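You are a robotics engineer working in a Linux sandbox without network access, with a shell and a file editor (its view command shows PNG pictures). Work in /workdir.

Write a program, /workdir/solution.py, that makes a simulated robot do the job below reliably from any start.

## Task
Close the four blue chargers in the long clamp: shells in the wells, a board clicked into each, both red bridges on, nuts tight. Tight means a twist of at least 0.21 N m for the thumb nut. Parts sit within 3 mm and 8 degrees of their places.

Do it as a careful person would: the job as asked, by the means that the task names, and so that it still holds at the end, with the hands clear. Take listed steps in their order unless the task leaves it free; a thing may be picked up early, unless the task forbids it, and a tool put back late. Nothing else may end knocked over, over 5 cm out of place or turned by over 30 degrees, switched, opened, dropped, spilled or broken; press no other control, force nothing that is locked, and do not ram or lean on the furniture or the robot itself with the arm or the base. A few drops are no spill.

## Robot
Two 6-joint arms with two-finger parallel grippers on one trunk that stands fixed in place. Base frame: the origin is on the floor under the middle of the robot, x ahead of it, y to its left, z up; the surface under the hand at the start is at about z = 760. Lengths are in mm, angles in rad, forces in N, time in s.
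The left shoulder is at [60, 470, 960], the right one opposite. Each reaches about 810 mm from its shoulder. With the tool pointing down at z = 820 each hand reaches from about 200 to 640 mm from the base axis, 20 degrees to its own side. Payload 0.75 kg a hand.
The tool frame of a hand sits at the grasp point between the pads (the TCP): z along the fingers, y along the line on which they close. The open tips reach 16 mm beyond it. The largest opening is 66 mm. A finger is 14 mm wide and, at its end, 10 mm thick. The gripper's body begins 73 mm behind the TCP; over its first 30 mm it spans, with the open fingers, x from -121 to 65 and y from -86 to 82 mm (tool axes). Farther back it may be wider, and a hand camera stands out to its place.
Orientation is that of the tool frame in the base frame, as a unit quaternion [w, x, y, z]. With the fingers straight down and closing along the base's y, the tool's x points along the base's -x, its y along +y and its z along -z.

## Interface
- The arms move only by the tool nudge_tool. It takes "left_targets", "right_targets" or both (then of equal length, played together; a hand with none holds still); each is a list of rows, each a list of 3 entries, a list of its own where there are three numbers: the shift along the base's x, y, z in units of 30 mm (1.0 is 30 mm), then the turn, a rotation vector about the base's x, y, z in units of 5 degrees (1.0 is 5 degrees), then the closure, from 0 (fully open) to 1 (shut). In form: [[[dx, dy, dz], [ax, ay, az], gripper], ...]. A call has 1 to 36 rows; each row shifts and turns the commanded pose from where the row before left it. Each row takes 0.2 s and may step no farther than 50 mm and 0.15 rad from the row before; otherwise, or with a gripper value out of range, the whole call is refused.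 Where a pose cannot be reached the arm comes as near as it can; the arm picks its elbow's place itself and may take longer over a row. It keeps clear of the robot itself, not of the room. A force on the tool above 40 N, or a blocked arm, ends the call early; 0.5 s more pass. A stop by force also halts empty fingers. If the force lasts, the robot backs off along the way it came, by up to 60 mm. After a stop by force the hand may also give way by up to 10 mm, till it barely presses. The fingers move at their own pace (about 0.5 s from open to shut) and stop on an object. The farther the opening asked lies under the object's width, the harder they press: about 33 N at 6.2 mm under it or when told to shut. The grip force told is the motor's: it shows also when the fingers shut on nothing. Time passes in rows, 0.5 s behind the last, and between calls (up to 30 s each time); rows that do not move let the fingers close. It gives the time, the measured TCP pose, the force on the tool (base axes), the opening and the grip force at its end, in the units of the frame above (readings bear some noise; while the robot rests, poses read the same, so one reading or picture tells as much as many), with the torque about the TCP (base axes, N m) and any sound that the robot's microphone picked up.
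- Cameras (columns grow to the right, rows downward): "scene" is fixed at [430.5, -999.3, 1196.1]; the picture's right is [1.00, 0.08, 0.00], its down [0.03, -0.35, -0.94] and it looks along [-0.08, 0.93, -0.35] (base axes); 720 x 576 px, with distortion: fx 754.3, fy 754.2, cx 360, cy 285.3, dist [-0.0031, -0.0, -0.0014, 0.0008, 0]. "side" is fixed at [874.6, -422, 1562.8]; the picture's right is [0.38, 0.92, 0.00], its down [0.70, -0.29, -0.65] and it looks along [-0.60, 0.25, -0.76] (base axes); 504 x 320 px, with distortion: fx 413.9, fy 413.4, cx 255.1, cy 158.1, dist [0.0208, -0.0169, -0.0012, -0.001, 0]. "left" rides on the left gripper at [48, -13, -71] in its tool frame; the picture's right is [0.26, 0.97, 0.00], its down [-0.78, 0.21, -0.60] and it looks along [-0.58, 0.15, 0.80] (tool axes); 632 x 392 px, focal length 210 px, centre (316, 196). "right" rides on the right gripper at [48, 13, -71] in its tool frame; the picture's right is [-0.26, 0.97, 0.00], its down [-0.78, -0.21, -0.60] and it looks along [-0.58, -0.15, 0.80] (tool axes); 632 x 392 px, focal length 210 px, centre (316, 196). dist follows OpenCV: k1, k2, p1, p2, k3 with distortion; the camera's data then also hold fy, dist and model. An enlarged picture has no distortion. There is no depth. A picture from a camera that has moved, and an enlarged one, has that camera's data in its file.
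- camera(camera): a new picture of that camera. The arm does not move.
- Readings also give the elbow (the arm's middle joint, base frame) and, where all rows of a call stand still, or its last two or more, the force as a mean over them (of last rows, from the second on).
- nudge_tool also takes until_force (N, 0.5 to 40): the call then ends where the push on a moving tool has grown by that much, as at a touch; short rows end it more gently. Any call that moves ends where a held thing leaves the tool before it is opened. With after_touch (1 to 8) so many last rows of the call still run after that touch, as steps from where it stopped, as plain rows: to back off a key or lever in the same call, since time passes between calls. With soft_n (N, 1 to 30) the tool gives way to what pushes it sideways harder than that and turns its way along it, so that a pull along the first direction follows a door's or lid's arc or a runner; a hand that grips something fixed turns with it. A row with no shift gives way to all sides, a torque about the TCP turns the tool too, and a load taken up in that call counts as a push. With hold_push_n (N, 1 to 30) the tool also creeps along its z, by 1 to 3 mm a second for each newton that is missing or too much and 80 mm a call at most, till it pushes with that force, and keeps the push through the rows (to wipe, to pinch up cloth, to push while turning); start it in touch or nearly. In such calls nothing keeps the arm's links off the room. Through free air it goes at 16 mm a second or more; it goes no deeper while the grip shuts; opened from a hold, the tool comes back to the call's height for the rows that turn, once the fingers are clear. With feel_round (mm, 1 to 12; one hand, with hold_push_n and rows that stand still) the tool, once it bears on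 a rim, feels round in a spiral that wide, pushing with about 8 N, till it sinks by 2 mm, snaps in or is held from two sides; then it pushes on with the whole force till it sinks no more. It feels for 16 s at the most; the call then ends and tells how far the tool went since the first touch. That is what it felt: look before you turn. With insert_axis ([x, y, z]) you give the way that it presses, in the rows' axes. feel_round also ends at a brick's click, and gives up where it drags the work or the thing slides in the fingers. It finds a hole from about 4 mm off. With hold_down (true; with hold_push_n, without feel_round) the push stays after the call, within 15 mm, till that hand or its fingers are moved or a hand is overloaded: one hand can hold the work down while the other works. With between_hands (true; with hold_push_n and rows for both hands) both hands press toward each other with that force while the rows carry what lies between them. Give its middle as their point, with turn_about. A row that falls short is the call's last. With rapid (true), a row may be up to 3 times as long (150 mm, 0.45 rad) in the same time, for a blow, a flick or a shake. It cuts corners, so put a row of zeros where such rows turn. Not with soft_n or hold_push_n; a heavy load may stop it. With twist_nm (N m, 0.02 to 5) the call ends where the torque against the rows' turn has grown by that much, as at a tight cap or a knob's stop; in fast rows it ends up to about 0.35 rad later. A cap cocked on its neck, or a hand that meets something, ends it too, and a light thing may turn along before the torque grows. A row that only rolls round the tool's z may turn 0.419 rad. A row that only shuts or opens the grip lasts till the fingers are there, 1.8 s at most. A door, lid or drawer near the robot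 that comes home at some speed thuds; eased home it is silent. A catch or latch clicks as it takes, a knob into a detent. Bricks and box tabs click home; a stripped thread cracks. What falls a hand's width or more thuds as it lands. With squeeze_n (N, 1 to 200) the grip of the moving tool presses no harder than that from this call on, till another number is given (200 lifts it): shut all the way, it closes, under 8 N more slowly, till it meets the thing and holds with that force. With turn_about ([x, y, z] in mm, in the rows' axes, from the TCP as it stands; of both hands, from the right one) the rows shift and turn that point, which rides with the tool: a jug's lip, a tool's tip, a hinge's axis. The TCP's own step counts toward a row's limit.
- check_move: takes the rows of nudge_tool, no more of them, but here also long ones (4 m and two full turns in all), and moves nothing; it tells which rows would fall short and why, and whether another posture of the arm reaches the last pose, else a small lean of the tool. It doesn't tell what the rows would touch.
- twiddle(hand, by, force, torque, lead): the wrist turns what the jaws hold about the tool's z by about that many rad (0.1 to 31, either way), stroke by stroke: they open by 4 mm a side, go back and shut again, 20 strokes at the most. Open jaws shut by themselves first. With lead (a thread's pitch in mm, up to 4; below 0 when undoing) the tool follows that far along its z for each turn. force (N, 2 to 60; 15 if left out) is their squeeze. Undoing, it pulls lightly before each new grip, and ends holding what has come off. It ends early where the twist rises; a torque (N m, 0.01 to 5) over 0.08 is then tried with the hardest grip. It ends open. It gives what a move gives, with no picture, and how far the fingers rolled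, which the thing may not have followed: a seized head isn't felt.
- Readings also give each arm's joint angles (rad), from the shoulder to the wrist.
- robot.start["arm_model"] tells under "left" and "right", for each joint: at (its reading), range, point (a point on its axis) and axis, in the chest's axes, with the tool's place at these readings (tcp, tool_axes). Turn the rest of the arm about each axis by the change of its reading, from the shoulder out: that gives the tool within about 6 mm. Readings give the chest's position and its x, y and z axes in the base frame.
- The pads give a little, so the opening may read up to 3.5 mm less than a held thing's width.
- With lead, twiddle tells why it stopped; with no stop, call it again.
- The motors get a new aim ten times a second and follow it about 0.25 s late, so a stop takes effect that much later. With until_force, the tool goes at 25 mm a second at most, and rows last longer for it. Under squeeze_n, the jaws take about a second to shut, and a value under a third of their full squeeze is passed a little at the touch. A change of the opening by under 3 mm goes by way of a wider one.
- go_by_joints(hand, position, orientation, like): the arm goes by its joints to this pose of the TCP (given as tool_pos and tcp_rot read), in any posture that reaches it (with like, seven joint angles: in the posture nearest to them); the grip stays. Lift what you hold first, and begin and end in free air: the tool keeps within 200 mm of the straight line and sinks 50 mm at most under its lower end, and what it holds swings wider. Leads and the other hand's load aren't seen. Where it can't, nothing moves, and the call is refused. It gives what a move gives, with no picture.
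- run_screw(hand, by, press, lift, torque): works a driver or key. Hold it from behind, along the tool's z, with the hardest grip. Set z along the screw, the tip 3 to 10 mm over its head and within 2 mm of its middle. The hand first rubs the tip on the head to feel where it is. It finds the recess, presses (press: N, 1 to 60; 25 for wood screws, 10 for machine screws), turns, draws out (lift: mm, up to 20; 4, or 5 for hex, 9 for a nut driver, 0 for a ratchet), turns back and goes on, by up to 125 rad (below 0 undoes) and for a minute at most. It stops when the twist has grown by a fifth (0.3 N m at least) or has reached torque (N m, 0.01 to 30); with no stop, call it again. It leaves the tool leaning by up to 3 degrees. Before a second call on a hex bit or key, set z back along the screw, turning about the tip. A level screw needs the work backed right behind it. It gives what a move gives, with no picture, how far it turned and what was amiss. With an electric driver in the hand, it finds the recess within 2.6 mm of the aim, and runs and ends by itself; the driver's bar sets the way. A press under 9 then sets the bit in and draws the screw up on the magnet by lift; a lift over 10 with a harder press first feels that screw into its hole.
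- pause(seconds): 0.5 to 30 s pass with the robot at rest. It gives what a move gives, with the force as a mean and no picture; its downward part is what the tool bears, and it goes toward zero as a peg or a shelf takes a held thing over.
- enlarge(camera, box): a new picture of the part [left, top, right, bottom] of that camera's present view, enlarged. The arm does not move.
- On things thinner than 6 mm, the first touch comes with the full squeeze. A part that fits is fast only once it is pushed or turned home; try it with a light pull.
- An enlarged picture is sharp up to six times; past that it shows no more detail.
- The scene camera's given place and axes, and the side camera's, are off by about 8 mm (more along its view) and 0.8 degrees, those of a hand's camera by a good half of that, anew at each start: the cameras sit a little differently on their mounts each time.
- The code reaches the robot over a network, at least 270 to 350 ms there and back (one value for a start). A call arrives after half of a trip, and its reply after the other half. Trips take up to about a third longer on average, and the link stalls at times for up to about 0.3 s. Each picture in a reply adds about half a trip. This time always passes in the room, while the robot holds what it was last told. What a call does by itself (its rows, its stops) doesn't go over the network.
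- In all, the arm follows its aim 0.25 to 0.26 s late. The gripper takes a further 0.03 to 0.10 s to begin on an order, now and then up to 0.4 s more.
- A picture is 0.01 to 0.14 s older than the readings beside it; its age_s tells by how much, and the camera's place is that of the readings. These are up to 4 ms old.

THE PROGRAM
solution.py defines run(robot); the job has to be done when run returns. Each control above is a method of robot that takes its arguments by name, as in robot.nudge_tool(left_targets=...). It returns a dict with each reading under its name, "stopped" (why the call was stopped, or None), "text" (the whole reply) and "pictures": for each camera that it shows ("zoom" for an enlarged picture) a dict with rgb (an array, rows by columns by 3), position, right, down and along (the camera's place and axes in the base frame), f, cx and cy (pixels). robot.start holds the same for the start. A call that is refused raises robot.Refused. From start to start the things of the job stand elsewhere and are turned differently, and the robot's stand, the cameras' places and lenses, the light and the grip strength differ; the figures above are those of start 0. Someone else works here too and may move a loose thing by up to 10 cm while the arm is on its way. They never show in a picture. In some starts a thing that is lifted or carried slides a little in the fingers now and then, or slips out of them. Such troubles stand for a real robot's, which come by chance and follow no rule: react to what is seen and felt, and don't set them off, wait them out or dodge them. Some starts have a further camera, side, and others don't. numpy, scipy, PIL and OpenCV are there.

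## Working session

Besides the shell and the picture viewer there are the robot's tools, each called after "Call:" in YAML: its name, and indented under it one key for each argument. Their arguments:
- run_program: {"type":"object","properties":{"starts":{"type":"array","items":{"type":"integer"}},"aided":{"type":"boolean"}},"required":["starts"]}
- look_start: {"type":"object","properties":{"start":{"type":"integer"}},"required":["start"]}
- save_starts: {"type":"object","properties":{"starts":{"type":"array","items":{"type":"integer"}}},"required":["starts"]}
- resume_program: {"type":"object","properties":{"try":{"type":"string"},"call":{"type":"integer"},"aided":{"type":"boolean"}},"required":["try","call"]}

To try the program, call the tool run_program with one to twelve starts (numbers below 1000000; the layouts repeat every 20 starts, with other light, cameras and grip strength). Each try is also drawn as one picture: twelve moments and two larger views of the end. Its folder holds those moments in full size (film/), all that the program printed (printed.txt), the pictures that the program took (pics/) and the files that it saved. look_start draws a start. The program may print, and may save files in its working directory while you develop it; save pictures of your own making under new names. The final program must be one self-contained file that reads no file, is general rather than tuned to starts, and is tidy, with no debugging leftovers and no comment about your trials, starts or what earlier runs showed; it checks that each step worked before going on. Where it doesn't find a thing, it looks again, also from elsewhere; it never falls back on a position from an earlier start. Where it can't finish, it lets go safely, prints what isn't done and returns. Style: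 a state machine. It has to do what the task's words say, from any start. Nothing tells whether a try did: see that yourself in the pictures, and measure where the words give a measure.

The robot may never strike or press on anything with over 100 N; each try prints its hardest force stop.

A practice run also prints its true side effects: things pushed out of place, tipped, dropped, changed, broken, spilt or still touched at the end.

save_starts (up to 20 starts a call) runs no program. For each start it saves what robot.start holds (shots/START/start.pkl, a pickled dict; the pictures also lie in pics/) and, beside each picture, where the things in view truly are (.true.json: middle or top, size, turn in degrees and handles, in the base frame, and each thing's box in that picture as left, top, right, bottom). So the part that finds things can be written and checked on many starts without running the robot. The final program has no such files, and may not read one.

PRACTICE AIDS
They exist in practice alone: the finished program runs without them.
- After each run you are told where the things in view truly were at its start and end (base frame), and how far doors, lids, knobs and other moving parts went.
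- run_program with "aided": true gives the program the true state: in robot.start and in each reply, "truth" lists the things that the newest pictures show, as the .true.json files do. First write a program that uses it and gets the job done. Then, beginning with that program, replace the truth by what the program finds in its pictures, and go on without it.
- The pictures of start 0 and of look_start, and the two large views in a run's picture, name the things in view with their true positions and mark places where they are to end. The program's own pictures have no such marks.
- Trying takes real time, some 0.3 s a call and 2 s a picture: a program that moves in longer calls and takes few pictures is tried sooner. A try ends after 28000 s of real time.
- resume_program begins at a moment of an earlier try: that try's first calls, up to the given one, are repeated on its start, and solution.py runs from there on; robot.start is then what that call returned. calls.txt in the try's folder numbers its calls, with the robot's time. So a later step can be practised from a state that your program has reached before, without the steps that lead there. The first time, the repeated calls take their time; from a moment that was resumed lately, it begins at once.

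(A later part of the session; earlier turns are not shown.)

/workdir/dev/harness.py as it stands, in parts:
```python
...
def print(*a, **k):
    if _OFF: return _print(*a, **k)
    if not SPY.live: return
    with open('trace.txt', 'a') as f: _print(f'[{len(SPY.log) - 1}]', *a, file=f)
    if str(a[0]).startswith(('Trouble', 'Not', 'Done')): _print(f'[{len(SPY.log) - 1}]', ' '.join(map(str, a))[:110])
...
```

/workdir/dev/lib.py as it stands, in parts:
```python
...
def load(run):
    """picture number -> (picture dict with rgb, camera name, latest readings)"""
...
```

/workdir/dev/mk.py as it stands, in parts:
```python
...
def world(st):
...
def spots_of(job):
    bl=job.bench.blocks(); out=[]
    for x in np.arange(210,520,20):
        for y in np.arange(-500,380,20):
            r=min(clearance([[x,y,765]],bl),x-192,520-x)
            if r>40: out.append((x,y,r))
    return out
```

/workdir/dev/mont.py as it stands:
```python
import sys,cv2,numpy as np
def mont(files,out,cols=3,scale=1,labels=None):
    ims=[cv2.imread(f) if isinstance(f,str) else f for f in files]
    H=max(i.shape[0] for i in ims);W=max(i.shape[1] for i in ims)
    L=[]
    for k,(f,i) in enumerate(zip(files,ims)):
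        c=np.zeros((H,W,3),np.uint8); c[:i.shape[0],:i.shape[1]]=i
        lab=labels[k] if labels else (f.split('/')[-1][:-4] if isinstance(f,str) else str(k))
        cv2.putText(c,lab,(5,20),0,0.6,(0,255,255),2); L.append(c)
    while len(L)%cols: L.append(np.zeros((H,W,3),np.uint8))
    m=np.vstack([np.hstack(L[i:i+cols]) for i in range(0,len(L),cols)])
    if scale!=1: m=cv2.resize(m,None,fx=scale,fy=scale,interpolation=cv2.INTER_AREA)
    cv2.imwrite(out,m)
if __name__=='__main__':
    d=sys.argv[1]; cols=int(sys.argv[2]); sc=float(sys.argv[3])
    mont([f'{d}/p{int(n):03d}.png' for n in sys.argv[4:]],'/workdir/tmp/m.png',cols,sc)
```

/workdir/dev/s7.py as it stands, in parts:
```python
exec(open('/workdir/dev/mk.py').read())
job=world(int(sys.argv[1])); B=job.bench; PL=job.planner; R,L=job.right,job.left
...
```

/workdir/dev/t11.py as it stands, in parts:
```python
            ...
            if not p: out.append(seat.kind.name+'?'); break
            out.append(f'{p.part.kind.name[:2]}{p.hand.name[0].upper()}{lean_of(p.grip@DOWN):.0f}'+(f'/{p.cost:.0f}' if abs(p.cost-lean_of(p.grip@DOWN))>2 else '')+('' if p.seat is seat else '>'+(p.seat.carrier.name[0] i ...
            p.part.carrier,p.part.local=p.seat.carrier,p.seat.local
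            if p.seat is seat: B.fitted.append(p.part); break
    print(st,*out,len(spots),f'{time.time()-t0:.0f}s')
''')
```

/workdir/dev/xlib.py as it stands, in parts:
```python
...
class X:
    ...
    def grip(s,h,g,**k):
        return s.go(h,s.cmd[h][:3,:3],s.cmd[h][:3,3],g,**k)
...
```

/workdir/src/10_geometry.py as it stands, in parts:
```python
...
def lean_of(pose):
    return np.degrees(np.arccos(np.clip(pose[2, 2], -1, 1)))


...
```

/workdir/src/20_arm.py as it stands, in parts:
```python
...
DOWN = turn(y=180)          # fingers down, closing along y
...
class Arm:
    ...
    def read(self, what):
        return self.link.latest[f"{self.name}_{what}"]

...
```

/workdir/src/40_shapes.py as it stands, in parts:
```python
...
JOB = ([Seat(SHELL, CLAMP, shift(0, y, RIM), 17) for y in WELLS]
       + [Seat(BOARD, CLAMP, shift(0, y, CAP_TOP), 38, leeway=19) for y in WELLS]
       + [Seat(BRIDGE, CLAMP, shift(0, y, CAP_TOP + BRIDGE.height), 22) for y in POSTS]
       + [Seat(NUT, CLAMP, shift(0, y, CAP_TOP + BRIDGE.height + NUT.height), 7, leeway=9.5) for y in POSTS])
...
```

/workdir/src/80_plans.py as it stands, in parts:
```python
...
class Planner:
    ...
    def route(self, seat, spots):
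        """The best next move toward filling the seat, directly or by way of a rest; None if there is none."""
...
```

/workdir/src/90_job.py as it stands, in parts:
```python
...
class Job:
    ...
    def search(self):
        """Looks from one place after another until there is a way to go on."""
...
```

```bash
cd /workdir; cat > dev/s8.py <<'EOF'
exec(open('/workdir/dev/mk.py').read())
import time
for st in map(int,sys.argv[1:]):
    job=world(st); B=job.bench; PL=job.planner; spots=spots_of(job); out=[]; t0=time.time()
    if hasattr(PL,'order'): job.open_seats=PL.order(spots)
    for seat in job.open_seats:
        for _ in range(3):
            p=PL.route(seat,spots)
            if not p: out.append(seat.kind.name+'?'); break
            out.append(f'{p.part.kind.name[:2]}{p.hand.name[0].upper()}{lean_of(p.grip@DOWN):.0f}'+(f'/{p.cost:.0f}' if abs(p.cost-lean_of(p.grip@DOWN))>2 else '')+('' if p.seat is seat else '>'+(p.seat.carrier.name[0] if p.seat.carrier else 'm')))
            p.part.carrier,p.part.local=p.seat.carrier,p.seat.local
            if p.seat is seat: B.fitted.append(p.part); break
    print(st,'ABCD'[JOB.index(job.open_seats[0])],*out,f'{time.time()-t0:.0f}s',flush=True)
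EOF
python3 dev/s8.py 0 1 2 3 4 5 6 7 8 9 > tmp/a.txt & python3 dev/s8.py 10 11 12 13 14 15 16 17 18 19 > tmp/b.txt; wait; cat tmp/a.txt tmp/b.txt
```

```text
0 A shR0 shR0 shR4 shR20 boR0 boR0 boR0 boR4/9 brR0 brR0/3 nuR0 nuR0 2s
1 A shR0 shR16 shL0/14>t shR0 shL0/14>t shR0 boR0 boR12 boL0/14>t boR0 boL0/14>t boR0 brR0/4 brL0/28>t brR0/14 nuR0 nuR0 8s
2 A shR20 shL16/36>t shR20 shL16/36>t shR20 shL16/36>t shR20 boR8 boL0/23>t boR8 boL0/23>t boR8 boL0/23>t boR8 brR0 brL20/36>m brR0 nuR0 nuR4/25>m nuR0 10s
3 A shR0 shR0 shR0 shR4 boR0 boR0 boR0 boR0 brL0/20>m brR0/6 brR0/33 nuR0 nuR0 20s
4 A shR4 shR20/23 shL16/38>t shR20/23 shL16/38>t shR20/23 boR0 boR8 boL4/22>t boR8 boL4/22>t boR8 brR0 brR4 nuR0 nuR8/29>m nuR0 6s
5 A shR24 shL0/40>t shR24 shL0/40>t shR24 shL0/40>t shR24 boR12 boL0/26>t boR12 boL0/26>t boR12 boL0/26>t boR12 brR0 brR12 nuR0 nuR0 6s
6 A shR0/4 shR16/22 shR36 shL36/58>t shR32/40 boR0 boR4 boR20 boL16/37>t boR20 brR0 brL0/14>m brR0 nuR0 nuR0 10s
7 A shR32/34 shL4/49>t shR32/34 shL4/49>t shR32/34 shL4/49>t shR32/34 boR16/22 boL0/36>t boR16/22 boL0/36>t boR16/22 boL0/36>t boR16/22 brR0 brR0/13 nuR0 nuR16/61>m nuR0 8s
8 A shR0 shR0 shR0 shR12/16 boR0 boR0 boR0 boR8 brR0 brL0/28>t brR0/14 nuR0 nuR0 10s
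9 A shR36/42 shL36/54>c shR0/6 shL36/54>c shR0/6 shL36 boR24 boL0/38>t boR24 boL0/38>t boR24 boL0/38>t boR24 brL0/14>m brR0 brL0/15>m brR0 nuR0 nuR0 7s
10 A shR0 shR8 shL0/23>t shR8 shL0/23>t shR8 boR0 boR0 boR16 boL0/14>t boR0 brR0 brR20 nuR0 nuR0 3s
11 A shR0 shR8 shL4/24>t shR8 shL4/24>t shR8 boR0 boR0 boR12/17 boL0/14>t boR0 brR0 brL0/14>m brR0 nuR0 nuR0 9s
12 A shR0 shR8 shR24 shL12/40>t shR24 boR0 boR0 boR8/13 boL0/27>t boR8/13 brR0 brR0 nuR0 nuR0 3s
13 A shR0 shR0 shR12 shL8/24>t shR0 boR0 boR0 boR0/3 boR16/21 brR0 brR20 nuR0 nuR0 3s
14 A shR0 shR12/16 shL8/31>t shR12/16 shL8/31>t shR12/16 boR0 boR0/5 boR16/22 boL0/19>t boR0/5 brR0 brL0/15>m brR0 nuR0 nuR0/5 9s
15 A shR0 shR8 shR24 shL8/26>t shR8 boR0 boR0 boR8/12 boL0/14>t boR0 brR0/8 brL12/29>t brR0/14 nuR0 nuR0 10s
16 A shR0 shR4 shR20 shL12/32>t shR4 boR0 boR0 boR8/10 boL0/17>t boR0 brR0 brR0 nuR0 nuR0/27 9s
17 A shR8 shL0/23>t shR8 shL0/23>t shR8 shL0/23>t shR8 boR0 boR16 boL0/14>t boR0 boL0/14>t boR0 brR0 brR0 nuR0 nuR0 4s
18 A shR0 shR16 shL0/30>t shR16 shL0/30>t shR16 boR0 boR4 boR20 boL0/18>t boR4 brR0 brR8/14 nuR0 nuR0 4s
19 A shR16/21 shL0/35>t shR16/21 shL0/35>t shR16/21 shL0/35>t shR16/21 boR4/9 boL0/23>t boR4/9 boL0/23>t boR4/9 boL0/23>t boR4/9 brR0 brL0/29>m brR12/15 nuR0 nuR0 8s
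```

```bash
cd /workdir; for d in runs/022_*; do echo "## $d"; grep -E "==|Trouble" $d/printed.txt $d/trace.txt 2>/dev/null | grep -v "^runs/.*printed.txt:.*Trouble" | sed 's/^runs[^:]*://' | awk '/==/{if(n)print h, "=>", t; h=$0; t=""; n=0} /Trouble/{n++; sub(/.*Trouble: the /,""); sub(/ mm over its seat/,""); sub(/^(shell|board|bridge|nut) stopped /,""); t=t"|"substr($0,1,30)} END{if(n)print h,"=>",t}' | cut -c1-190; done
```

```text
## runs/022_start100
[8] == 0 shell right cost 0 tilt 0 along 0 from (461 -159 822) to clamp (0 29 26) => |13|14|13|13|13
[465] == 8 bridge right cost 0 tilt 0 along 0 from (296 -17 775) to clamp (0 65 43) => |bridge is not where it was
## runs/022_start101
[355] == 6 board left cost 14 tilt 0 along 0 from (325 151 811) to tray (-27 -90 22) => |15|15|16|16|16|16|16
[568] == 7 board left cost 14 tilt 0 along 0 from (336 214 811) to tray (-27 -90 22) => |15
## runs/022_start103
[223] == 5 board right cost 0 tilt 0 along 0 from (333 -102 811) to clamp (0 -29 29) => |32
## runs/022_start104
[159] == 3 shell left cost 40 tilt 16 along -0 from (476 131 822) to tray (27 -30 33) => |16
[465] == 7 board left cost 24 tilt 4 along -0 from (424 128 811) to tray (-27 -30 22) => |14|15|15
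## runs/022_start105
[47] == 1 shell left cost 39 tilt 0 along 0 from (430 106 822) to tray (27 -90 33) => |10|18|9
[718] == 10 nut right cost 0 tilt 0 along 0 from (251 -259 776) to clamp (0 65 59) => |right arm was stopped: stopped
[741] == 10 nut right cost 0 tilt 0 along 0 from (310 -101 776) to clamp (0 65 59) => |right arm was stopped: stopped
[742] == 10 nut right cost 0 tilt 0 along 0 from (310 -101 776) to clamp (0 65 59) => |22|20|22|22|22|22|22|22|23|22|22
## runs/022_start108
[415] == 9 bridge left cost 28 tilt 0 along 0 from (376 196 774) to tray (0 0 14) => |bridge is not seen in the fing|-6|-5|-5|-5|bridge is not seen in the fing|-4|-5|-6|[573] Trouble: no bri
## runs/022_start110
[126] == 2 shell right cost 11 tilt 8 along -0 from (410 24 822) to clamp (0 -101 26) => |16
[368] == 6 board right cost 18 tilt 16 along -1 from (360 86 811) to clamp (0 -101 29) => |34
[562] == 9 bridge right cost 25 tilt 24 along -3 from (283 139 774) to clamp (0 -65 43) => |6
## runs/022_start111
[244] == 4 board right cost 0 tilt 0 along 0 from (368 -44 811) to clamp (0 29 29) => |34
[563] == 9 bridge left cost 28 tilt 4 along -1 from (281 121 775) to tray (0 -60 14) => |left arm was stopped: stopped |bridge has slipped out of the 
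## runs/022_start113
[130] == 3 shell left cost 26 tilt 8 along -0 from (404 94 822) to tray (27 -30 33) => |16
[469] == 9 bridge right cost 20 tilt 20 along -3 from (273 138 775) to clamp (0 -65 43) => |5
## runs/022_start115
[634] == 11 nut right cost 0 tilt 0 along 0 from (307 -397 776) to clamp (0 -65 59) => |nut is not seen on its stud
[732] == 11 nut right cost 0 tilt 0 along 0 from (411 -347 855) to clamp (0 -65 59) => |right arm was stopped: stopped|nut has slipped out of the fin|[766] Trouble: no nut was foun|[785] Tro
## runs/022_start116
[80] == 2 shell right cost 23 tilt 20 along -0 from (435 46 822) to clamp (0 -101 26) => |18
[461] == 8 bridge right cost 0 tilt 0 along 0 from (278 -57 774) to clamp (0 65 43) => |right arm was stopped: stopped|bridge has slipped out of the 
[561] == 10 nut right cost 0 tilt 0 along 0 from (274 -229 776) to clamp (0 65 59) => |nut is not seen on its stud
[598] == 10 nut right cost 0 tilt 0 along 0 from (414 -266 861) to clamp (0 65 59) => |right arm was stopped: stopped|nut has slipped out of the fin
[614] == 10 nut right cost 20 tilt 0 along 0 from (455 -274 776) to clamp (0 65 59) => |21|21|21|20|21|20|20|20|20|21
## runs/022_start117
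[503] == 7 board left cost 16 tilt 0 along 0 from (370 199 811) to tray (-27 -90 22) => |14|14|15
[795] == 11 nut right cost 0 tilt 0 along 0 from (478 -90 776) to clamp (0 -65 59) => |nut is not seen on its stud
[869] == 11 nut right cost 0 tilt 0 along 0 from (416 -295 858) to clamp (0 -65 59) => |right arm was stopped: stopped|nut has slipped out of the fin|[907] Trouble: no nut was foun|[926] Tro
```

```bash
cd /workdir; awk '/== 0 shell/,/== 1 shell/' runs/022_start100/trace.txt runs/022_start100/printed.txt | cut -c1-260 | head -30; awk '/== 6 board left/,/== 6 board right/' runs/022_start101/trace.txt | cut -c1-260 | head -40
```

```text
[8] == 0 shell right cost 0 tilt 0 along 0 from (461 -159 822) to clamp (0 29 26)
[10]    confirm p9 shell True s0.82/46 moved (-0.7 0.3 -0.7 0.3 -0.1 -0.5) at (26.3 -89.7 32.3) missed tray
[19]    lower n9 met=False [0.1 -1.7 z17.5 F2] [-0.5 -0.9 z12.0 F3] [-0.5 -0.7 z9.0 F3] [-0.4 -0.5 z5.6 F2] [-0.1 -0.2 z2.8 F3] [0.5 0.4 z1.1 F2] [-1.7 -1.5 z-3.9 F1]
[25]    load p10 True s0.98/55 slid (0.0 -1.0 -1.3 -0.3 0.0 0.1) w19.4 missed clamp
[35]    lower n10 met=True [-0.1 0.5 z28.6 F4] [-1.8 -0.1 z24.7 F1] [-0.0 0.2 z24.1 F2] [0.1 -0.3 z22.1 F3] [0.4 -0.1 z20.5 F3] [1.0 0.3 z18.5 F7] [1.1 0.2 z18.3 F12]
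[38] Trouble: the shell stopped 13 mm over its seat
[40]    load p11 True s0.95/55 slid (0.1 -0.0 0.4 0.0 0.0 0.0) w19.4 missed clamp
[48]    lower n8 met=True [-1.0 -0.4 z37.1 F3] [-0.7 -0.3 z31.9 F2] [-0.3 -0.0 z28.1 F3] [-0.1 -0.0 z24.7 F3] [-0.2 -0.1 z21.9 F2] [-0.2 -0.2 z19.8 F2] [0.2 -0.4 z18.7 F12]
[50] Trouble: the shell stopped 14 mm over its seat
[52]    load p12 True s0.95/55 slid (-0.2 -0.2 -0.2 0.1 0.0 0.0) w19.4 
[66]    lower n14 met=True [-0.8 -1.4 z21.3 F2] [-0.3 -0.8 z21.6 F2] [0.0 -0.5 z21.6 F2] [1.2 1.3 z20.1 F3] [0.3 0.9 z18.3 F3] [0.3 0.8 z18.2 F5] [0.8 0.8 z18.1 F10]
[68] Trouble: the shell stopped 13 mm over its seat
[70]    load p13 True s0.95/55 slid (0.2 0.1 0.2 0.1 0.0 0.1) w19.4 
[78]    lower n8 met=True [0.8 0.5 z36.4 F2] [-0.9 0.2 z31.0 F2] [-0.9 -0.1 z28.0 F2] [-0.7 -0.2 z25.4 F2] [-0.1 -0.1 z22.8 F3] [0.5 0.3 z20.2 F3] [0.9 0.5 z18.3 F12]
[80] Trouble: the shell stopped 13 mm over its seat
[82]    load p14 True s0.96/55 slid (-0.2 -0.3 -0.2 -0.0 0.0 0.1) w19.4 
[95]    lower n13 met=True [1.7 0.3 z21.8 F3] [-1.8 -0.2 z20.6 F1] [-0.8 -0.8 z19.3 F2] [-0.6 -0.6 z19.2 F2] [-0.0 0.1 z19.1 F2] [1.3 0.8 z18.5 F4] [1.7 0.8 z18.3 F10]
[97] Trouble: the shell stopped 13 mm over its seat
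[99]    load p15 True s0.95/55 slid (0.1 0.3 -0.4 -0.1 0.0 -0.0) w19.4 
[115]    lower n16 met=True [-1.0 -0.1 z17.2 F3] [-0.7 1.0 z15.2 F2] [-0.2 0.7 z12.8 F3] [-0.6 0.5 z9.8 F3] [-0.8 0.6 z6.6 F2] [-0.3 0.7 z3.4 F3] [-0.1 0.6 z2.2 F8]
[121]    confirm p16 shell True s1.00/46 moved (-0.1 0.1 -3.1 0.5 -0.8 -0.1) at (-0.3 27.7 22.9) 
[121] == 1 shell right cost 0 tilt 0 along 0 from (457 -99 822) to clamp (0 -29 26)
[355] == 6 board left cost 14 tilt 0 along 0 from (325 151 811) to tray (-27 -90 22)
[358]    confirm p33 board True s0.95/64 moved (-0.0 -0.1 0.1 0.2 0.0 0.7) at (-27.0 29.9 21.9) 
[367]    lower n9 met=False [-0.3 0.9 z13.3 F3] [0.4 0.9 z8.8 F2] [0.2 1.0 z6.5 F4] [-1.6 0.9 z3.3 F3] [-0.8 -0.4 z2.1 F2] [-0.6 -0.5 z1.7 F3] [0.8 -0.7 z-0.1 F2]
[374]    load p34 True s0.80/79 slid (-0.6 0.6 1.0 0.6 -0.0 0.1) w15.8 
[382]    lower n8 met=True [-0.5 1.2 z33.2 F2] [0.9 0.5 z31.3 F2] [0.5 -0.2 z27.9 F2] [-1.6 0.5 z24.0 F2] [0.3 -0.5 z23.5 F2] [0.2 -0.2 z21.3 F2] [1.3 -0.3 z20.0 F10]
[384] Trouble: the board stopped 15 mm over its seat
[386]    load p35 True s0.80/79 slid (-0.2 0.1 0.4 0.1 -0.0 0.1) w15.8 
[396]    lower n10 met=True [-0.2 -0.6 z31.6 F2] [0.6 -1.6 z30.2 F2] [1.6 -2.0 z28.0 F2] [0.5 -0.5 z26.5 F2] [0.2 0.2 z24.9 F1] [0.1 0.5 z20.7 F3] [0.2 0.3 z20.4 F10]
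[398] Trouble: the board stopped 15 mm over its seat
[400]    load p36 True s0.81/79 slid (-0.1 -0.0 0.3 -0.1 0.0 -0.1) w15.8 
[416]    lower n16 met=True [-0.6 0.8 z21.8 F0] [-0.3 0.9 z21.7 F1] [1.5 0.2 z21.7 F0] [-0.5 -0.6 z21.8 F1] [-0.9 -1.1 z21.6 F2] [-0.4 -1.7 z20.7 F4] [-0.2 -1.8 z20.7 F11]
[419] Trouble: the board stopped 16 mm over its seat
[421]    load p37 True s0.81/79 slid (-0.1 0.0 0.1 -0.8 -0.0 0.0) w15.8 
[437]    lower n16 met=True [0.8 -1.2 z25.9 F2] [-0.1 -1.1 z25.4 F1] [-0.4 -0.8 z25.0 F0] [-0.4 -0.7 z24.8 F2] [-0.5 0.8 z20.7 F1] [-0.1 0.2 z20.5 F4] [0.1 -0.3 z20.6 F8]
[439] Trouble: the board stopped 16 mm over its seat
[441]    load p38 True s0.79/79 slid (0.3 0.2 0.1 0.0 0.0 0.0) w15.8 
[456]    lower n15 met=True [0.1 1.8 z20.9 F0] [0.1 1.6 z20.9 F3] [0.8 -0.3 z20.9 F6] [0.8 -0.3 z20.9 F6] [0.5 -0.2 z20.9 F3] [0.5 -0.3 z20.8 F4] [0.4 -0.4 z20.8 F8]
[458] Trouble: the board stopped 16 mm over its seat
[460]    load p39 True s0.78/79 slid (0.1 -0.1 0.2 -0.2 0.0 0.1) w15.8 
[473]    lower n13 met=True [0.0 -0.9 z24.3 F7] [-0.5 -0.7 z21.7 F3] [-0.8 -0.5 z21.1 F4] [-0.6 -0.6 z20.9 F5] [-0.6 -0.6 z20.9 F4] [-0.6 -0.3 z21.0 F3] [-0.5 -0.4 z20.9 F10]
[475] Trouble: the board stopped 16 mm over its seat
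[477]    load p40 True s0.78/79 slid (-0.0 -0.0 -0.5 -0.6 0.0 0.1) w15.8 
[485]    lower n8 met=True [0.0 -0.1 z36.5 F2] [-0.7 -0.1 z31.3 F3] [-0.6 -0.2 z29.3 F2] [-0.3 0.0 z26.3 F2] [-0.1 0.4 z23.9 F4] [0.1 0.2 z23.7 F7] [0.2 0.8 z20.7 F10]
[487] Trouble: the board stopped 16 mm over its seat
[489]    load p41 True s0.75/79 slid (-0.0 -0.2 0.2 -0.4 -0.0 0.2) w15.8 
[506]    lower n17 met=True [-0.3 0.5 z17.8 F1] [-0.2 1.2 z15.4 F1] [-0.2 0.7 z12.2 F2] [-0.2 -0.7 z10.1 F2] [-0.3 -0.8 z8.7 F4] [-0.3 -0.9 z8.3 F6] [-0.6 -1.1 z7.0 F11]
[512]    confirm p42 board True s0.97/64 moved (-1.9 0.5 1.0 0.3 -0.5 0.1) at (-27.6 -90.5 22.7) 
[512] == 6 board right cost 0 tilt 0 along 0 from (307 34 812) to clamp (0 -101 29)
```

```bash
cd /workdir; grep -l feel_round dev/*.py old/* 2>/dev/null; cat dev/v1.py; python3 dev/v1.py 022_start101 33 34 41 42
```

```text
import sys; sys.path.insert(0,'/workdir/dev')
from mont import *
ims=[]
run=sys.argv[1]
for n in sys.argv[2:]:
    im=cv2.imread(f'/workdir/runs/{run}/p{int(n):03d}.png')[60:240,220:440]
    ims.append(cv2.resize(im,None,fx=2.3,fy=2.3,interpolation=cv2.INTER_CUBIC))
mont(ims,'/workdir/tmp/m.png',3,labels=sys.argv[2:])
```

View /workdir/tmp/m.png

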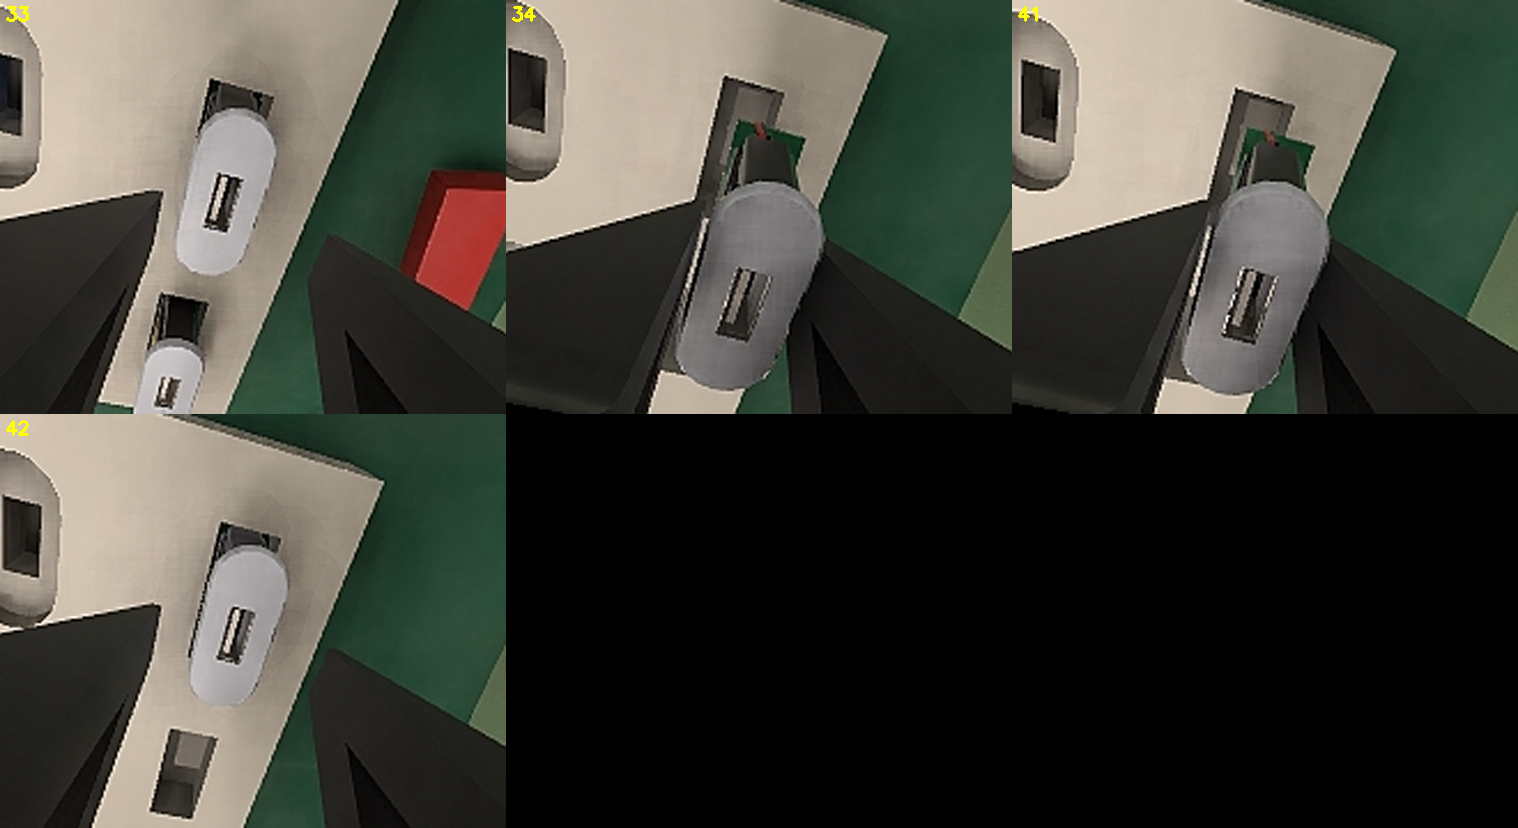

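```bash
cd /workdir; cat > dev/s9.py <<'EOF'
import re,glob,sys,numpy as np,collections
Z=collections.defaultdict(list)
for d in sorted(glob.glob(f'runs/{sys.argv[1]}_*')):
    txt=open(d+'/trace.txt').read()
    for blk in re.split(r'(?=\[\d+\] ==)',txt)[1:]:
        h=blk.split('\n')[0]; m=re.search(r'== \d+ (\w+) (\w+).* to (\w+) \((\S+) (\S+) (\S+)\)',h)
        c=re.findall(r'confirm p\d+ \w+ (\w+) s(\S+)/\d+ moved \((.*?)\) at \((.*?)\)',blk)
        if len(c)>1 and c[-1][0]=='True':
            at=np.array(c[-1][3].split(),float)-np.array(m.groups()[3:],float); Z[m[1],m[3]].append(np.r_[at,float(c[-1][1])])
        if m[1]=='board' and m[3]=='clamp' and len(sys.argv)>2:
            print(d[-3:],[re.findall(r'z\S+ F\S+(?: snap\])?',l)[-3:] for l in blk.split('\n') if 'lower' in l][-2:])
np.set_printoptions(precision=1,suppress=True,linewidth=200)
for k,v in Z.items():
    v=np.array(v); print(k,len(v),'mean',v.mean(0),'sd',v.std(0),'min',v.min(0),'max',v.max(0))
EOF
python3 dev/s9.py 022 v | cut -c1-150 | tail -42
```

```text
104 [['z11.2 F3]', 'z9.7 F8]', 'z9.6 F12]'], ['z6.5 F3]', 'z5.4 F5]', 'z4.5 F7 snap]']]
104 [['z21.6 F3]', 'z18.2 F6]', 'z18.0 F10]'], ['z7.7 F2]', 'z5.4 F2]', 'z4.0 F9 snap]']]
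105 [['z20.1 F2]', 'z18.9 F4]', 'z18.6 F11]'], ['z7.9 F3]', 'z5.5 F5]', 'z4.2 F9 snap]']]
105 [['z23.6 F2]', 'z21.2 F3]', 'z20.1 F10]'], ['z7.5 F2]', 'z5.4 F4]', 'z4.5 F8 snap]']]
105 [['z20.1 F2]', 'z19.1 F7]', 'z18.8 F12]'], ['z10.2 F3]', 'z6.3 F3]', 'z5.2 F6 snap]']]
105 [['z20.0 F4]', 'z17.1 F5]', 'z17.1 F12]'], ['z6.6 F2]', 'z5.0 F5]', 'z4.1 F12 snap]']]
108 [['z19.6 F3]', 'z16.9 F6]', 'z16.7 F10]'], ['z6.2 F2]', 'z5.7 F4]', 'z5.2 F5 snap]']]
108 [['z20.2 F3]', 'z17.9 F5]', 'z17.5 F17]'], ['z9.1 F1]', 'z6.1 F2]', 'z5.2 F5 snap]']]
108 [['z22.9 F2]', 'z20.2 F3]', 'z19.5 F9]'], ['z9.0 F3]', 'z6.4 F1]', 'z5.0 F9 snap]']]
108 [['z21.9 F2]', 'z20.1 F2]', 'z18.3 F14]'], ['z8.5 F3]', 'z6.6 F2]', 'z5.4 F6 snap]']]
110 [['z20.2 F3]', 'z17.8 F6]', 'z17.1 F16]'], ['z7.5 F1]', 'z5.9 F2]', 'z3.8 F10 snap]']]
110 [['z19.2 F2]', 'z17.4 F2]', 'z16.6 F10]'], ['z6.5 F3]', 'z5.5 F4]', 'z4.3 F9 snap]']]
110 [['z22.0 F3]', 'z19.1 F3]', 'z18.4 F10]'], ['z7.0 F3]', 'z5.3 F6]', 'z4.0 F13 snap]']]
110 [['z16.9 F3]', 'z16.4 F6]', 'z16.1 F9]'], ['z5.0 F4]', 'z4.8 F5]', 'z4.2 F8 snap]']]
111 [['z21.8 F2]', 'z20.7 F5]', 'z20.5 F10]'], ['z9.8 F3]', 'z7.1 F3]', 'z5.9 F6 snap]']]
111 [['z21.0 F3]', 'z19.9 F7]', 'z19.6 F15]'], ['z9.7 F4]', 'z7.9 F6]', 'z7.1 F9 snap]']]
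111 [['z24.4 F3]', 'z21.9 F2]', 'z21.1 F12]'], ['z9.1 F4]', 'z7.3 F5]', 'z6.2 F11 snap]']]
111 [['z20.3 F1]', 'z18.3 F5]', 'z18.1 F11]'], ['z8.7 F3]', 'z6.5 F5]', 'z5.5 F6 snap]']]
113 [['z19.5 F1]', 'z16.4 F4]', 'z16.0 F12]'], ['z6.9 F2]', 'z5.8 F6]', 'z4.6 F8 snap]']]
113 [['z21.2 F3]', 'z18.9 F2]', 'z18.2 F10]'], ['z9.4 F2]', 'z6.0 F2]', 'z5.0 F5 snap]']]
113 [['z21.6 F3]', 'z18.4 F2]', 'z16.5 F8]'], ['z6.1 F4]', 'z5.8 F7]', 'z4.8 F13 snap]']]
113 [['z21.0 F2]', 'z18.5 F5]', 'z18.3 F9]'], ['z7.1 F3]', 'z4.7 F3]', 'z3.6 F6 snap]']]
115 [['z20.1 F2]', 'z17.5 F5]', 'z17.3 F11]'], ['z10.7 F3]', 'z6.0 F3]', 'z5.2 F10 snap]']]
115 [['z19.5 F3]', 'z17.5 F3]', 'z16.6 F8]'], ['z9.1 F2]', 'z5.9 F4]', 'z5.1 F6 snap]']]
115 [['z21.8 F3]', 'z19.4 F5]', 'z19.0 F15]'], ['z10.3 F3]', 'z6.5 F2]', 'z5.4 F7 snap]']]
115 [['z23.2 F3]', 'z17.5 F2]', 'z17.1 F8]'], ['z6.8 F1]', 'z5.5 F6]', 'z4.6 F8 snap]']]
116 [['z19.0 F2]', 'z16.8 F4]', 'z16.6 F12]'], ['z6.4 F2]', 'z5.6 F6]', 'z4.5 F12 snap]']]
116 [['z19.2 F2]', 'z17.7 F6]', 'z17.4 F13]'], ['z6.6 F4]', 'z6.3 F8]', 'z5.4 F15 snap]']]
116 [['z24.2 F3]', 'z21.1 F3]', 'z20.7 F8]'], ['z9.8 F3]', 'z6.6 F3]', 'z5.3 F7 snap]']]
116 [['z18.4 F3]', 'z16.8 F7]', 'z16.7 F11]'], ['z6.4 F2]', 'z5.4 F6]', 'z4.2 F11 snap]']]
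117 [['z21.0 F3]', 'z18.2 F4]', 'z18.1 F10]'], ['z7.4 F4]', 'z5.8 F5]', 'z4.8 F9 snap]']]
117 [['z23.1 F3]', 'z20.2 F3]', 'z18.1 F9]'], ['z7.4 F3]', 'z5.5 F6]', 'z4.3 F10 snap]']]
117 [['z23.4 F4]', 'z21.1 F4]', 'z19.6 F12]'], ['z7.5 F2]', 'z5.8 F8]', 'z4.8 F13 snap]']]
117 [['z17.0 F3]', 'z15.9 F5]', 'z15.9 F10]'], ['z6.5 F1]', 'z5.5 F4]', 'z4.9 F5 snap]']]
('shell', 'clamp') 48 mean [ 0.4  0.4 -0.6  1. ] sd [0.3 0.8 0.8 0. ] min [-0.4 -1.6 -3.1  1. ] max [0.8 1.5 0.8 1. ]
('board', 'clamp') 48 mean [0.5 0.3 0.2 1. ] sd [0.4 1.  0.4 0. ] min [-0.6 -1.6 -0.8  0.9] max [1.1 2.5 0.9 1. ]
('bridge', 'clamp') 23 mean [ 0.3  0.3 -0.6  1. ] sd [0.3 0.4 0.5 0. ] min [-0.6 -0.4 -1.9  1. ] max [1.  0.8 0.4 1. ]
('nut', 'clamp') 17 mean [-0.3 -0.3  1.5  1. ] sd [0.1 0.3 2.8 0. ] min [-0.5 -0.7 -1.3  0.9] max [-0.1  0.3  6.6  1. ]
('shell', 'tray') 17 mean [ 0.3 -0.4 -0.1  1. ] sd [0.3 1.  0.7 0. ] min [-0.3 -2.8 -1.3  1. ] max [0.9 1.1 1.  1. ]
('board', 'tray') 13 mean [ 0.2 -0.2 -0.2  0.9] sd [0.4 0.6 0.4 0. ] min [-0.6 -1.  -1.   0.8] max [0.6 1.  0.7 1. ]
('bridge', 'tray') 5 mean [ 0.5 -0.6 -2.2  1. ] sd [0.8 0.4 2.5 0. ] min [-0.8 -0.9 -6.8  1. ] max [1.4 0.2 0.2 1. ]
('nut', 'None') 1 mean [0.3 0.3 0.  1. ] sd [0. 0. 0. 0.] min [0.3 0.3 0.  1. ] max [0.3 0.3 0.  1. ]
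```

```bash
cd /workdir; for s in 123 133 136; do echo "## $s"; grep -E "turned|back|again|shut|hard|step|pause|open|end|begin" runs/025_start$s/trace.txt | awk '{tag=$2; match($0,/q6 [-0-9.]+/); q=substr($0,RSTART+3,RLENGTH-3); match($0,/T \[[^]]*\]/); split(substr($0,RSTART+3,RLENGTH-4),t,","); printf "%s:%s:%s ", substr(tag,1,2), int(q), -t[3]} END{print ""}'; done; python3 - <<'EOF'
import pickle
log=pickle.load(open('/workdir/runs/025_start123/log.pkl','rb'))
for n,k,r in log:
    if n=='pause': print(r['text'])
EOF
```

```text
## 123
be:-147:-0.03 tu:146:-0.04 ba:-150:0 ag:-150:0.02 sh:-151:-0.07 tu:146:-0.04 ba:-151:0 sh:-151:-0.03 tu:146:-0.07 ba:-150:0.04 sh:-151:0.02 tu:146:-0.05 ba:-150:0.01 sh:-150:-0.02 tu:146:-0.02 ba:-150:0.01 sh:-150:-0.04 tu:147:-0.05 ba:-150:-0.03 sh:-150:0 tu:147:-0.07 ba:-150:0.02 sh:-150:-0.02 tu:146:-0.16 ba:-87:0.03 ha:-87:-0.01 st:-81:-0.14 st:-74:-0.14 st:-67:-0.06 st:-61:-0.22 st:-53:-0.19 st:-47:-0.25 st:-40:-0.22 st:-33:-0.24 st:-26:-0.26 st:-20:-0.29 st:-13:-0.32 st:-6:-0.27 st:0:-0.23 st:7:-0.25 st:14:-0.29 st:21:-0.31 st:28:-0.31 st:35:-0.15 st:43:-0.11 st:49:-0.05 st:56:-0.28 st:63:-0.24 st:70:-0.16 st:77:-0.16 st:84:-0.18 st:90:-0.32 pa:90:-0.14 op:91:0.01 en:91:0.04 
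## 133
be:-147:0.02 tu:147:0.01 ba:-150:-0.01 ag:-150:0.03 sh:-150:-0.03 tu:147:-0.09 ba:-150:0.01 sh:-150:-0.03 tu:147:-0.04 ba:-150:-0.02 sh:-150:0.04 tu:147:-0.05 ba:-150:-0.03 sh:-150:-0.01 tu:147:-0.04 ba:-150:0 sh:-150:0 tu:146:-0.09 ba:-150:0.02 sh:-150:-0.03 tu:147:-0.03 ba:-150:-0.02 sh:-150:-0.02 tu:146:-0.12 ba:-150:-0.01 sh:-150:-0.01 tu:146:-0.18 ba:-87:0 ha:-87:0.03 st:-82:-0.19 st:-75:-0.21 st:-68:-0.12 st:-61:-0.17 st:-54:-0.17 st:-48:-0.22 st:-40:-0.18 st:-34:-0.27 st:-27:-0.21 st:-20:-0.23 st:-13:-0.25 st:-7:-0.32 st:0:-0.27 st:6:-0.3 st:13:-0.33 st:20:-0.37 st:27:-0.38 st:33:-0.37 st:40:-0.31 st:47:-0.44 pa:48:-0.2 op:49:-0.03 en:49:0.02 
## 136
be:-148:-0.01 tu:149:-0.03 ba:-146:-0.01 ag:-146:-0.01 ag:-146:-0.01 sh:-147:-0.01 tu:150:-0.02 ba:-146:0 sh:-147:-0.04 tu:150:-0.04 ba:-146:-0.06 sh:-147:0.01 tu:149:-0.05 ba:-147:-0.01 sh:-147:-0.02 tu:150:-0.08 ba:-146:0 sh:-146:-0.02 tu:150:-0.02 ba:-147:0.01 sh:-147:-0.07 tu:149:-0.05 ba:-146:0.02 sh:-147:-0.01 tu:149:-0.34 ba:-84:0 ha:-84:0.01 st:-78:-0.16 st:-71:-0.18 st:-64:-0.16 st:-57:-0.19 st:-51:-0.18 st:-44:-0.25 st:-37:-0.19 st:-30:-0.26 st:-23:-0.27 st:-16:-0.29 st:-10:-0.29 st:-3:-0.37 st:3:-0.42 pa:3:-0.35 op:4:-0.04 en:4:0.01 
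t: 645.0
left_tool_pos: [299.1, 302.5, 1079.4]
left_tcp_rot: [-0.002, 0.131, 0.991, 0.0]
left_contact_force: [-0.2, -0.2, 0.6]
left_mean force: [-0.17, 0.13, 0.02]
left_ft_torque: [-0.07, 0.01, 0.01]
left_width: 66.0
left_finger_force: 0.1
left_joint angles: [0.611, -0.22, 0.0, 1.745, 0.002, 1.618, 0.347]
left_elbow: [53.2, 477.2, 1263.9]
right_tool_pos: [408.1, -314.9, 860.4]
right_tcp_rot: [-0.032, 0.587, 0.809, -0.009]
right_contact_force: [-2.8, -1.3, -1.3]
right_mean force: [-3.13, -0.88, 0.09]
right_ft_torque: [0.15, -0.35, 0.14]
right_width: 26.7
right_finger_force: 21.5
right_joint angles: [0.396, 0.293, 0.0, 1.881, 0.054, 1.018, 1.62]
right_elbow: [192.5, -413.7, 1230.5]
chest position: [-0.0, 0.1, 960.0]
chest axes: [[1.0, 0.0, 0.0], [0.0, 1.0, 0.0], [0.0, 0.0, 1.0]]
```

```bash
cd /workdir; cat > dev/s10.py <<'EOF'
import pickle,glob,collections
C=collections.Counter()
for f in sorted(glob.glob('runs/*/log.pkl')):
    n=f.split('/')[1]
    if int(n[:3])<19: continue
    log=pickle.load(open(f,'rb'))
    for i,(name,k,r) in enumerate(log):
        h=r.get('heard')
        if h: C[h]+=1
        if h and 'pop' in h: print(n,i,name,len(k.get('right_targets',[])),{a:b for a,b in k.items() if 'targets' not in a},h,r['right_tool_pos'],r['right_width'],r['right_finger_force'],r['right_contact_force'],r['right_ft_torque'],r['right_joint angles'][-1])
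print(C)
EOF
python3 dev/s10.py; grep -B3 -A3 pop runs/025_start1*/trace.txt | cut -c1-230 | head -50
```

```text
021_start8 576 twiddle 0 {'hand': 'right', 'by': 10, 'force': 15, 'torque': 0.3, 'lead': 1.25} pop [409.2, -217.9, 860.6] 26.8 15.4 [1.1, -0.1, -1.3] [0.13, 0.06, 0.05] 2.501
022_start100 738 twiddle 0 {'hand': 'right', 'by': 10, 'force': 15, 'torque': 0.3, 'lead': 1.25} pop [464.3, -448.4, 867.4] 66.3 0.1 [-2.4, -0.5, -0.4] [0.04, -0.12, -0.01] 0.723
022_start100 750 nudge_tool 3 {'squeeze_n': 200} pop [460.3, -446.1, 858.2] 26.8 33.0 [-1.2, -0.5, 6.4] [0.09, -0.07, -0.01] 1.674
022_start103 580 twiddle 0 {'hand': 'right', 'by': 10, 'force': 15, 'torque': 0.3, 'lead': 1.25} pop [409.3, -315.8, 863.9] 26.6 31.7 [-0.6, -0.2, -0.1] [0.06, 0.05, -0.16] 2.204
025_start123 325 nudge_tool 1 {} pop [410.0, -315.3, 861.0] 26.9 21.7 [6.0, 0.2, 3.9] [-0.09, 0.24, 0.27] -0.073
025_start133 312 nudge_tool 3 {} pop [409.1, -212.6, 859.3] 26.5 30.0 [1.1, 0.3, 0.3] [-0.13, 0.21, 0.17] -0.916
025_start136 292 nudge_tool 36 {} pop [408.4, -272.7, 858.8] 27.2 11.3 [-12.1, -7.7, 10.8] [0.14, -0.07, 0.34] 2.58
025_start136 297 nudge_tool 3 {'squeeze_n': 200} pop [411.4, -267.8, 859.1] 27.1 29.0 [-3.9, -1.5, -0.7] [0.16, -0.39, -0.01] -1.492
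Counter({'snap': 75, 'pop': 8, 'thud, thud': 1})
runs/025_start123/trace.txt-[320] step tool (0.7 0.8 63.0) lean 2.0 q6 -26.8 w 26.8 21.9 F (4 0 2) T [-0.01, 0.28, 0.26]  [(847.0, -141.0, 0)]
runs/025_start123/trace.txt-[322] step tool (0.9 0.7 62.9) lean 1.9 q6 -20.1 w 26.8 21.9 F (5 0 5) T [-0.01, 0.28, 0.29]  [(847.0, -148.0, 0)]
runs/025_start123/trace.txt-[324] step tool (0.9 0.6 62.9) lean 2.0 q6 -13.2 w 26.9 22.1 F (0 -1 0) T [0.2, -0.13, 0.32]  [(847.0, -154.0, 0)]
runs/025_start123/trace.txt:[325]    heard pop
runs/025_start123/trace.txt:[326] step tool (1.0 0.5 62.9) lean 1.9 q6 -6.5 w 26.9 21.7 F (6 0 4) T [-0.09, 0.24, 0.27] pop [(847.0, -160.0, 0)]
runs/025_start123/trace.txt-[328] step tool (1.1 0.3 62.9) lean 1.8 q6 0.9 w 26.9 21.7 F (3 -0 2) T [0.13, 0.3, 0.23]  [(847.0, -167.0, 0)]
runs/025_start123/trace.txt-[330] step tool (1.1 0.2 63.0) lean 1.9 q6 7.8 w 26.9 22.2 F (-1 -2 -1) T [0.34, 0.01, 0.25]  [(847.0, -174.0, 0)]
runs/025_start123/trace.txt-[332] step tool (1.2 -0.0 62.9) lean 1.9 q6 14.5 w 26.6 22.0 F (2 -2 1) T [0.17, 0.26, 0.29]  [(847.0, 179.0, 0)]
--
runs/025_start133/trace.txt-[307] step tool (-1.0 0.7 62.9) lean 1.0 q6 -75.7 w 27.0 30.0 F (-0 -1 -0) T [0.04, -0.04, 0.21]  [(847.0, 83.0, 0)]
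runs/025_start133/trace.txt-[309] step tool (-0.7 0.9 63.0) lean 1.0 q6 -68.0 w 26.9 29.9 F (-1 -2 -0) T [0.12, -0.15, 0.12]  [(847.0, 83.0, 0)]
runs/025_start133/trace.txt-[311] step tool (-0.3 0.3 63.0) lean 1.1 q6 -61.5 w 26.3 29.7 F (-2 -2 1) T [0.07, -0.09, 0.17]  [(847.0, 83.0, 0)]
runs/025_start133/trace.txt:[312]    heard pop
runs/025_start133/trace.txt:[313] step tool (-0.3 0.4 63.0) lean 1.0 q6 -54.5 w 26.5 30.0 F (2 0 0) T [-0.13, 0.21, 0.17] pop [(847.0, 77.0, 0)]
runs/025_start133/trace.txt-[315] step tool (-0.1 0.4 63.0) lean 0.9 q6 -48.3 w 26.5 29.8 F (3 0 0) T [-0.16, 0.27, 0.22]  [(847.0, 70.0, 0)]
runs/025_start133/trace.txt-[317] step tool (0.4 0.7 62.9) lean 1.1 q6 -40.9 w 26.5 29.8 F (3 1 6) T [-0.07, 0.13, 0.18]  [(847.0, 63.0, 0)]
runs/025_start133/trace.txt-[319] step tool (0.3 0.7 63.0) lean 1.1 q6 -34.5 w 26.5 30.1 F (2 0 1) T [-0.01, 0.12, 0.27]  [(847.0, 57.0, 0)]
--
runs/025_start136/trace.txt-[289]    confirm p40 nut True s0.97/52 moved (0.0 0.1 -1.3 0.0 -0.0 0.0) at (-0.8 64.4 58.9) 
runs/025_start136/trace.txt-[290] back tool (0.5 0.2 63.7) lean 0.8 q6 -146.7 w 41.8 0.1 F (-3 -2 0) T [0.08, -0.11, -0.02]  
runs/025_start136/trace.txt-[291] shut tool (1.2 -0.1 63.7) lean 0.6 q6 -147.2 w 27.0 10.0 F (-0 -1 2) T [-0.1, 0.03, 0.01]  
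runs/025_start136/trace.txt:[292]    heard pop
runs/025_start136/trace.txt:[293] turned tool (-2.8 -5.8 62.7) lean 2.4 q6 149.3 w 27.2 11.3 F (-12 -8 11) T [0.14, -0.07, 0.34] pop [(847.0, 90.0, 0)]
runs/025_start136/trace.txt-[295]    confirm p42 nut True s0.97/52 moved (-0.0 0.1 -0.6 -0.0 0.0 0.0) at (-0.8 64.4 58.3) 
runs/025_start136/trace.txt-[296] back tool (-0.1 -0.7 63.0) lean 1.1 q6 -84.0 w 42.2 0.1 F (-2 -1 0) T [-0.06, 0.09, 0.0]  
runs/025_start136/trace.txt:[297]    heard pop
runs/025_start136/trace.txt:[298] hard tool (0.2 -1.0 63.0) lean 1.1 q6 -84.0 w 27.1 29.0 F (-3 -2 0) T [0.16, -0.39, -0.01] pop [(847.0, 90.0, 0)]
runs/025_start136/trace.txt-[300] step tool (0.1 -1.0 62.9) lean 1.2 q6 -78.0 w 27.1 28.7 F (-4 -3 -0) T [0.22, -0.16, 0.16]  [(847.0, 84.0, 0)]
runs/025_start136/trace.txt-[302] step tool (0.1 -1.1 62.9) lean 1.1 q6 -71.6 w 27.1 28.9 F (-1 -1 3) T [0.05, 0.02, 0.18]  [(847.0, 78.0, 0)]
runs/025_start136/trace.txt-[304] step tool (-0.1 -0.9 62.9) lean 1.2 q6 -64.4 w 26.7 28.9 F (-4 -2 2) T [0.07, -0.06, 0.16]  [(847.0, 72.0, 0)]
```

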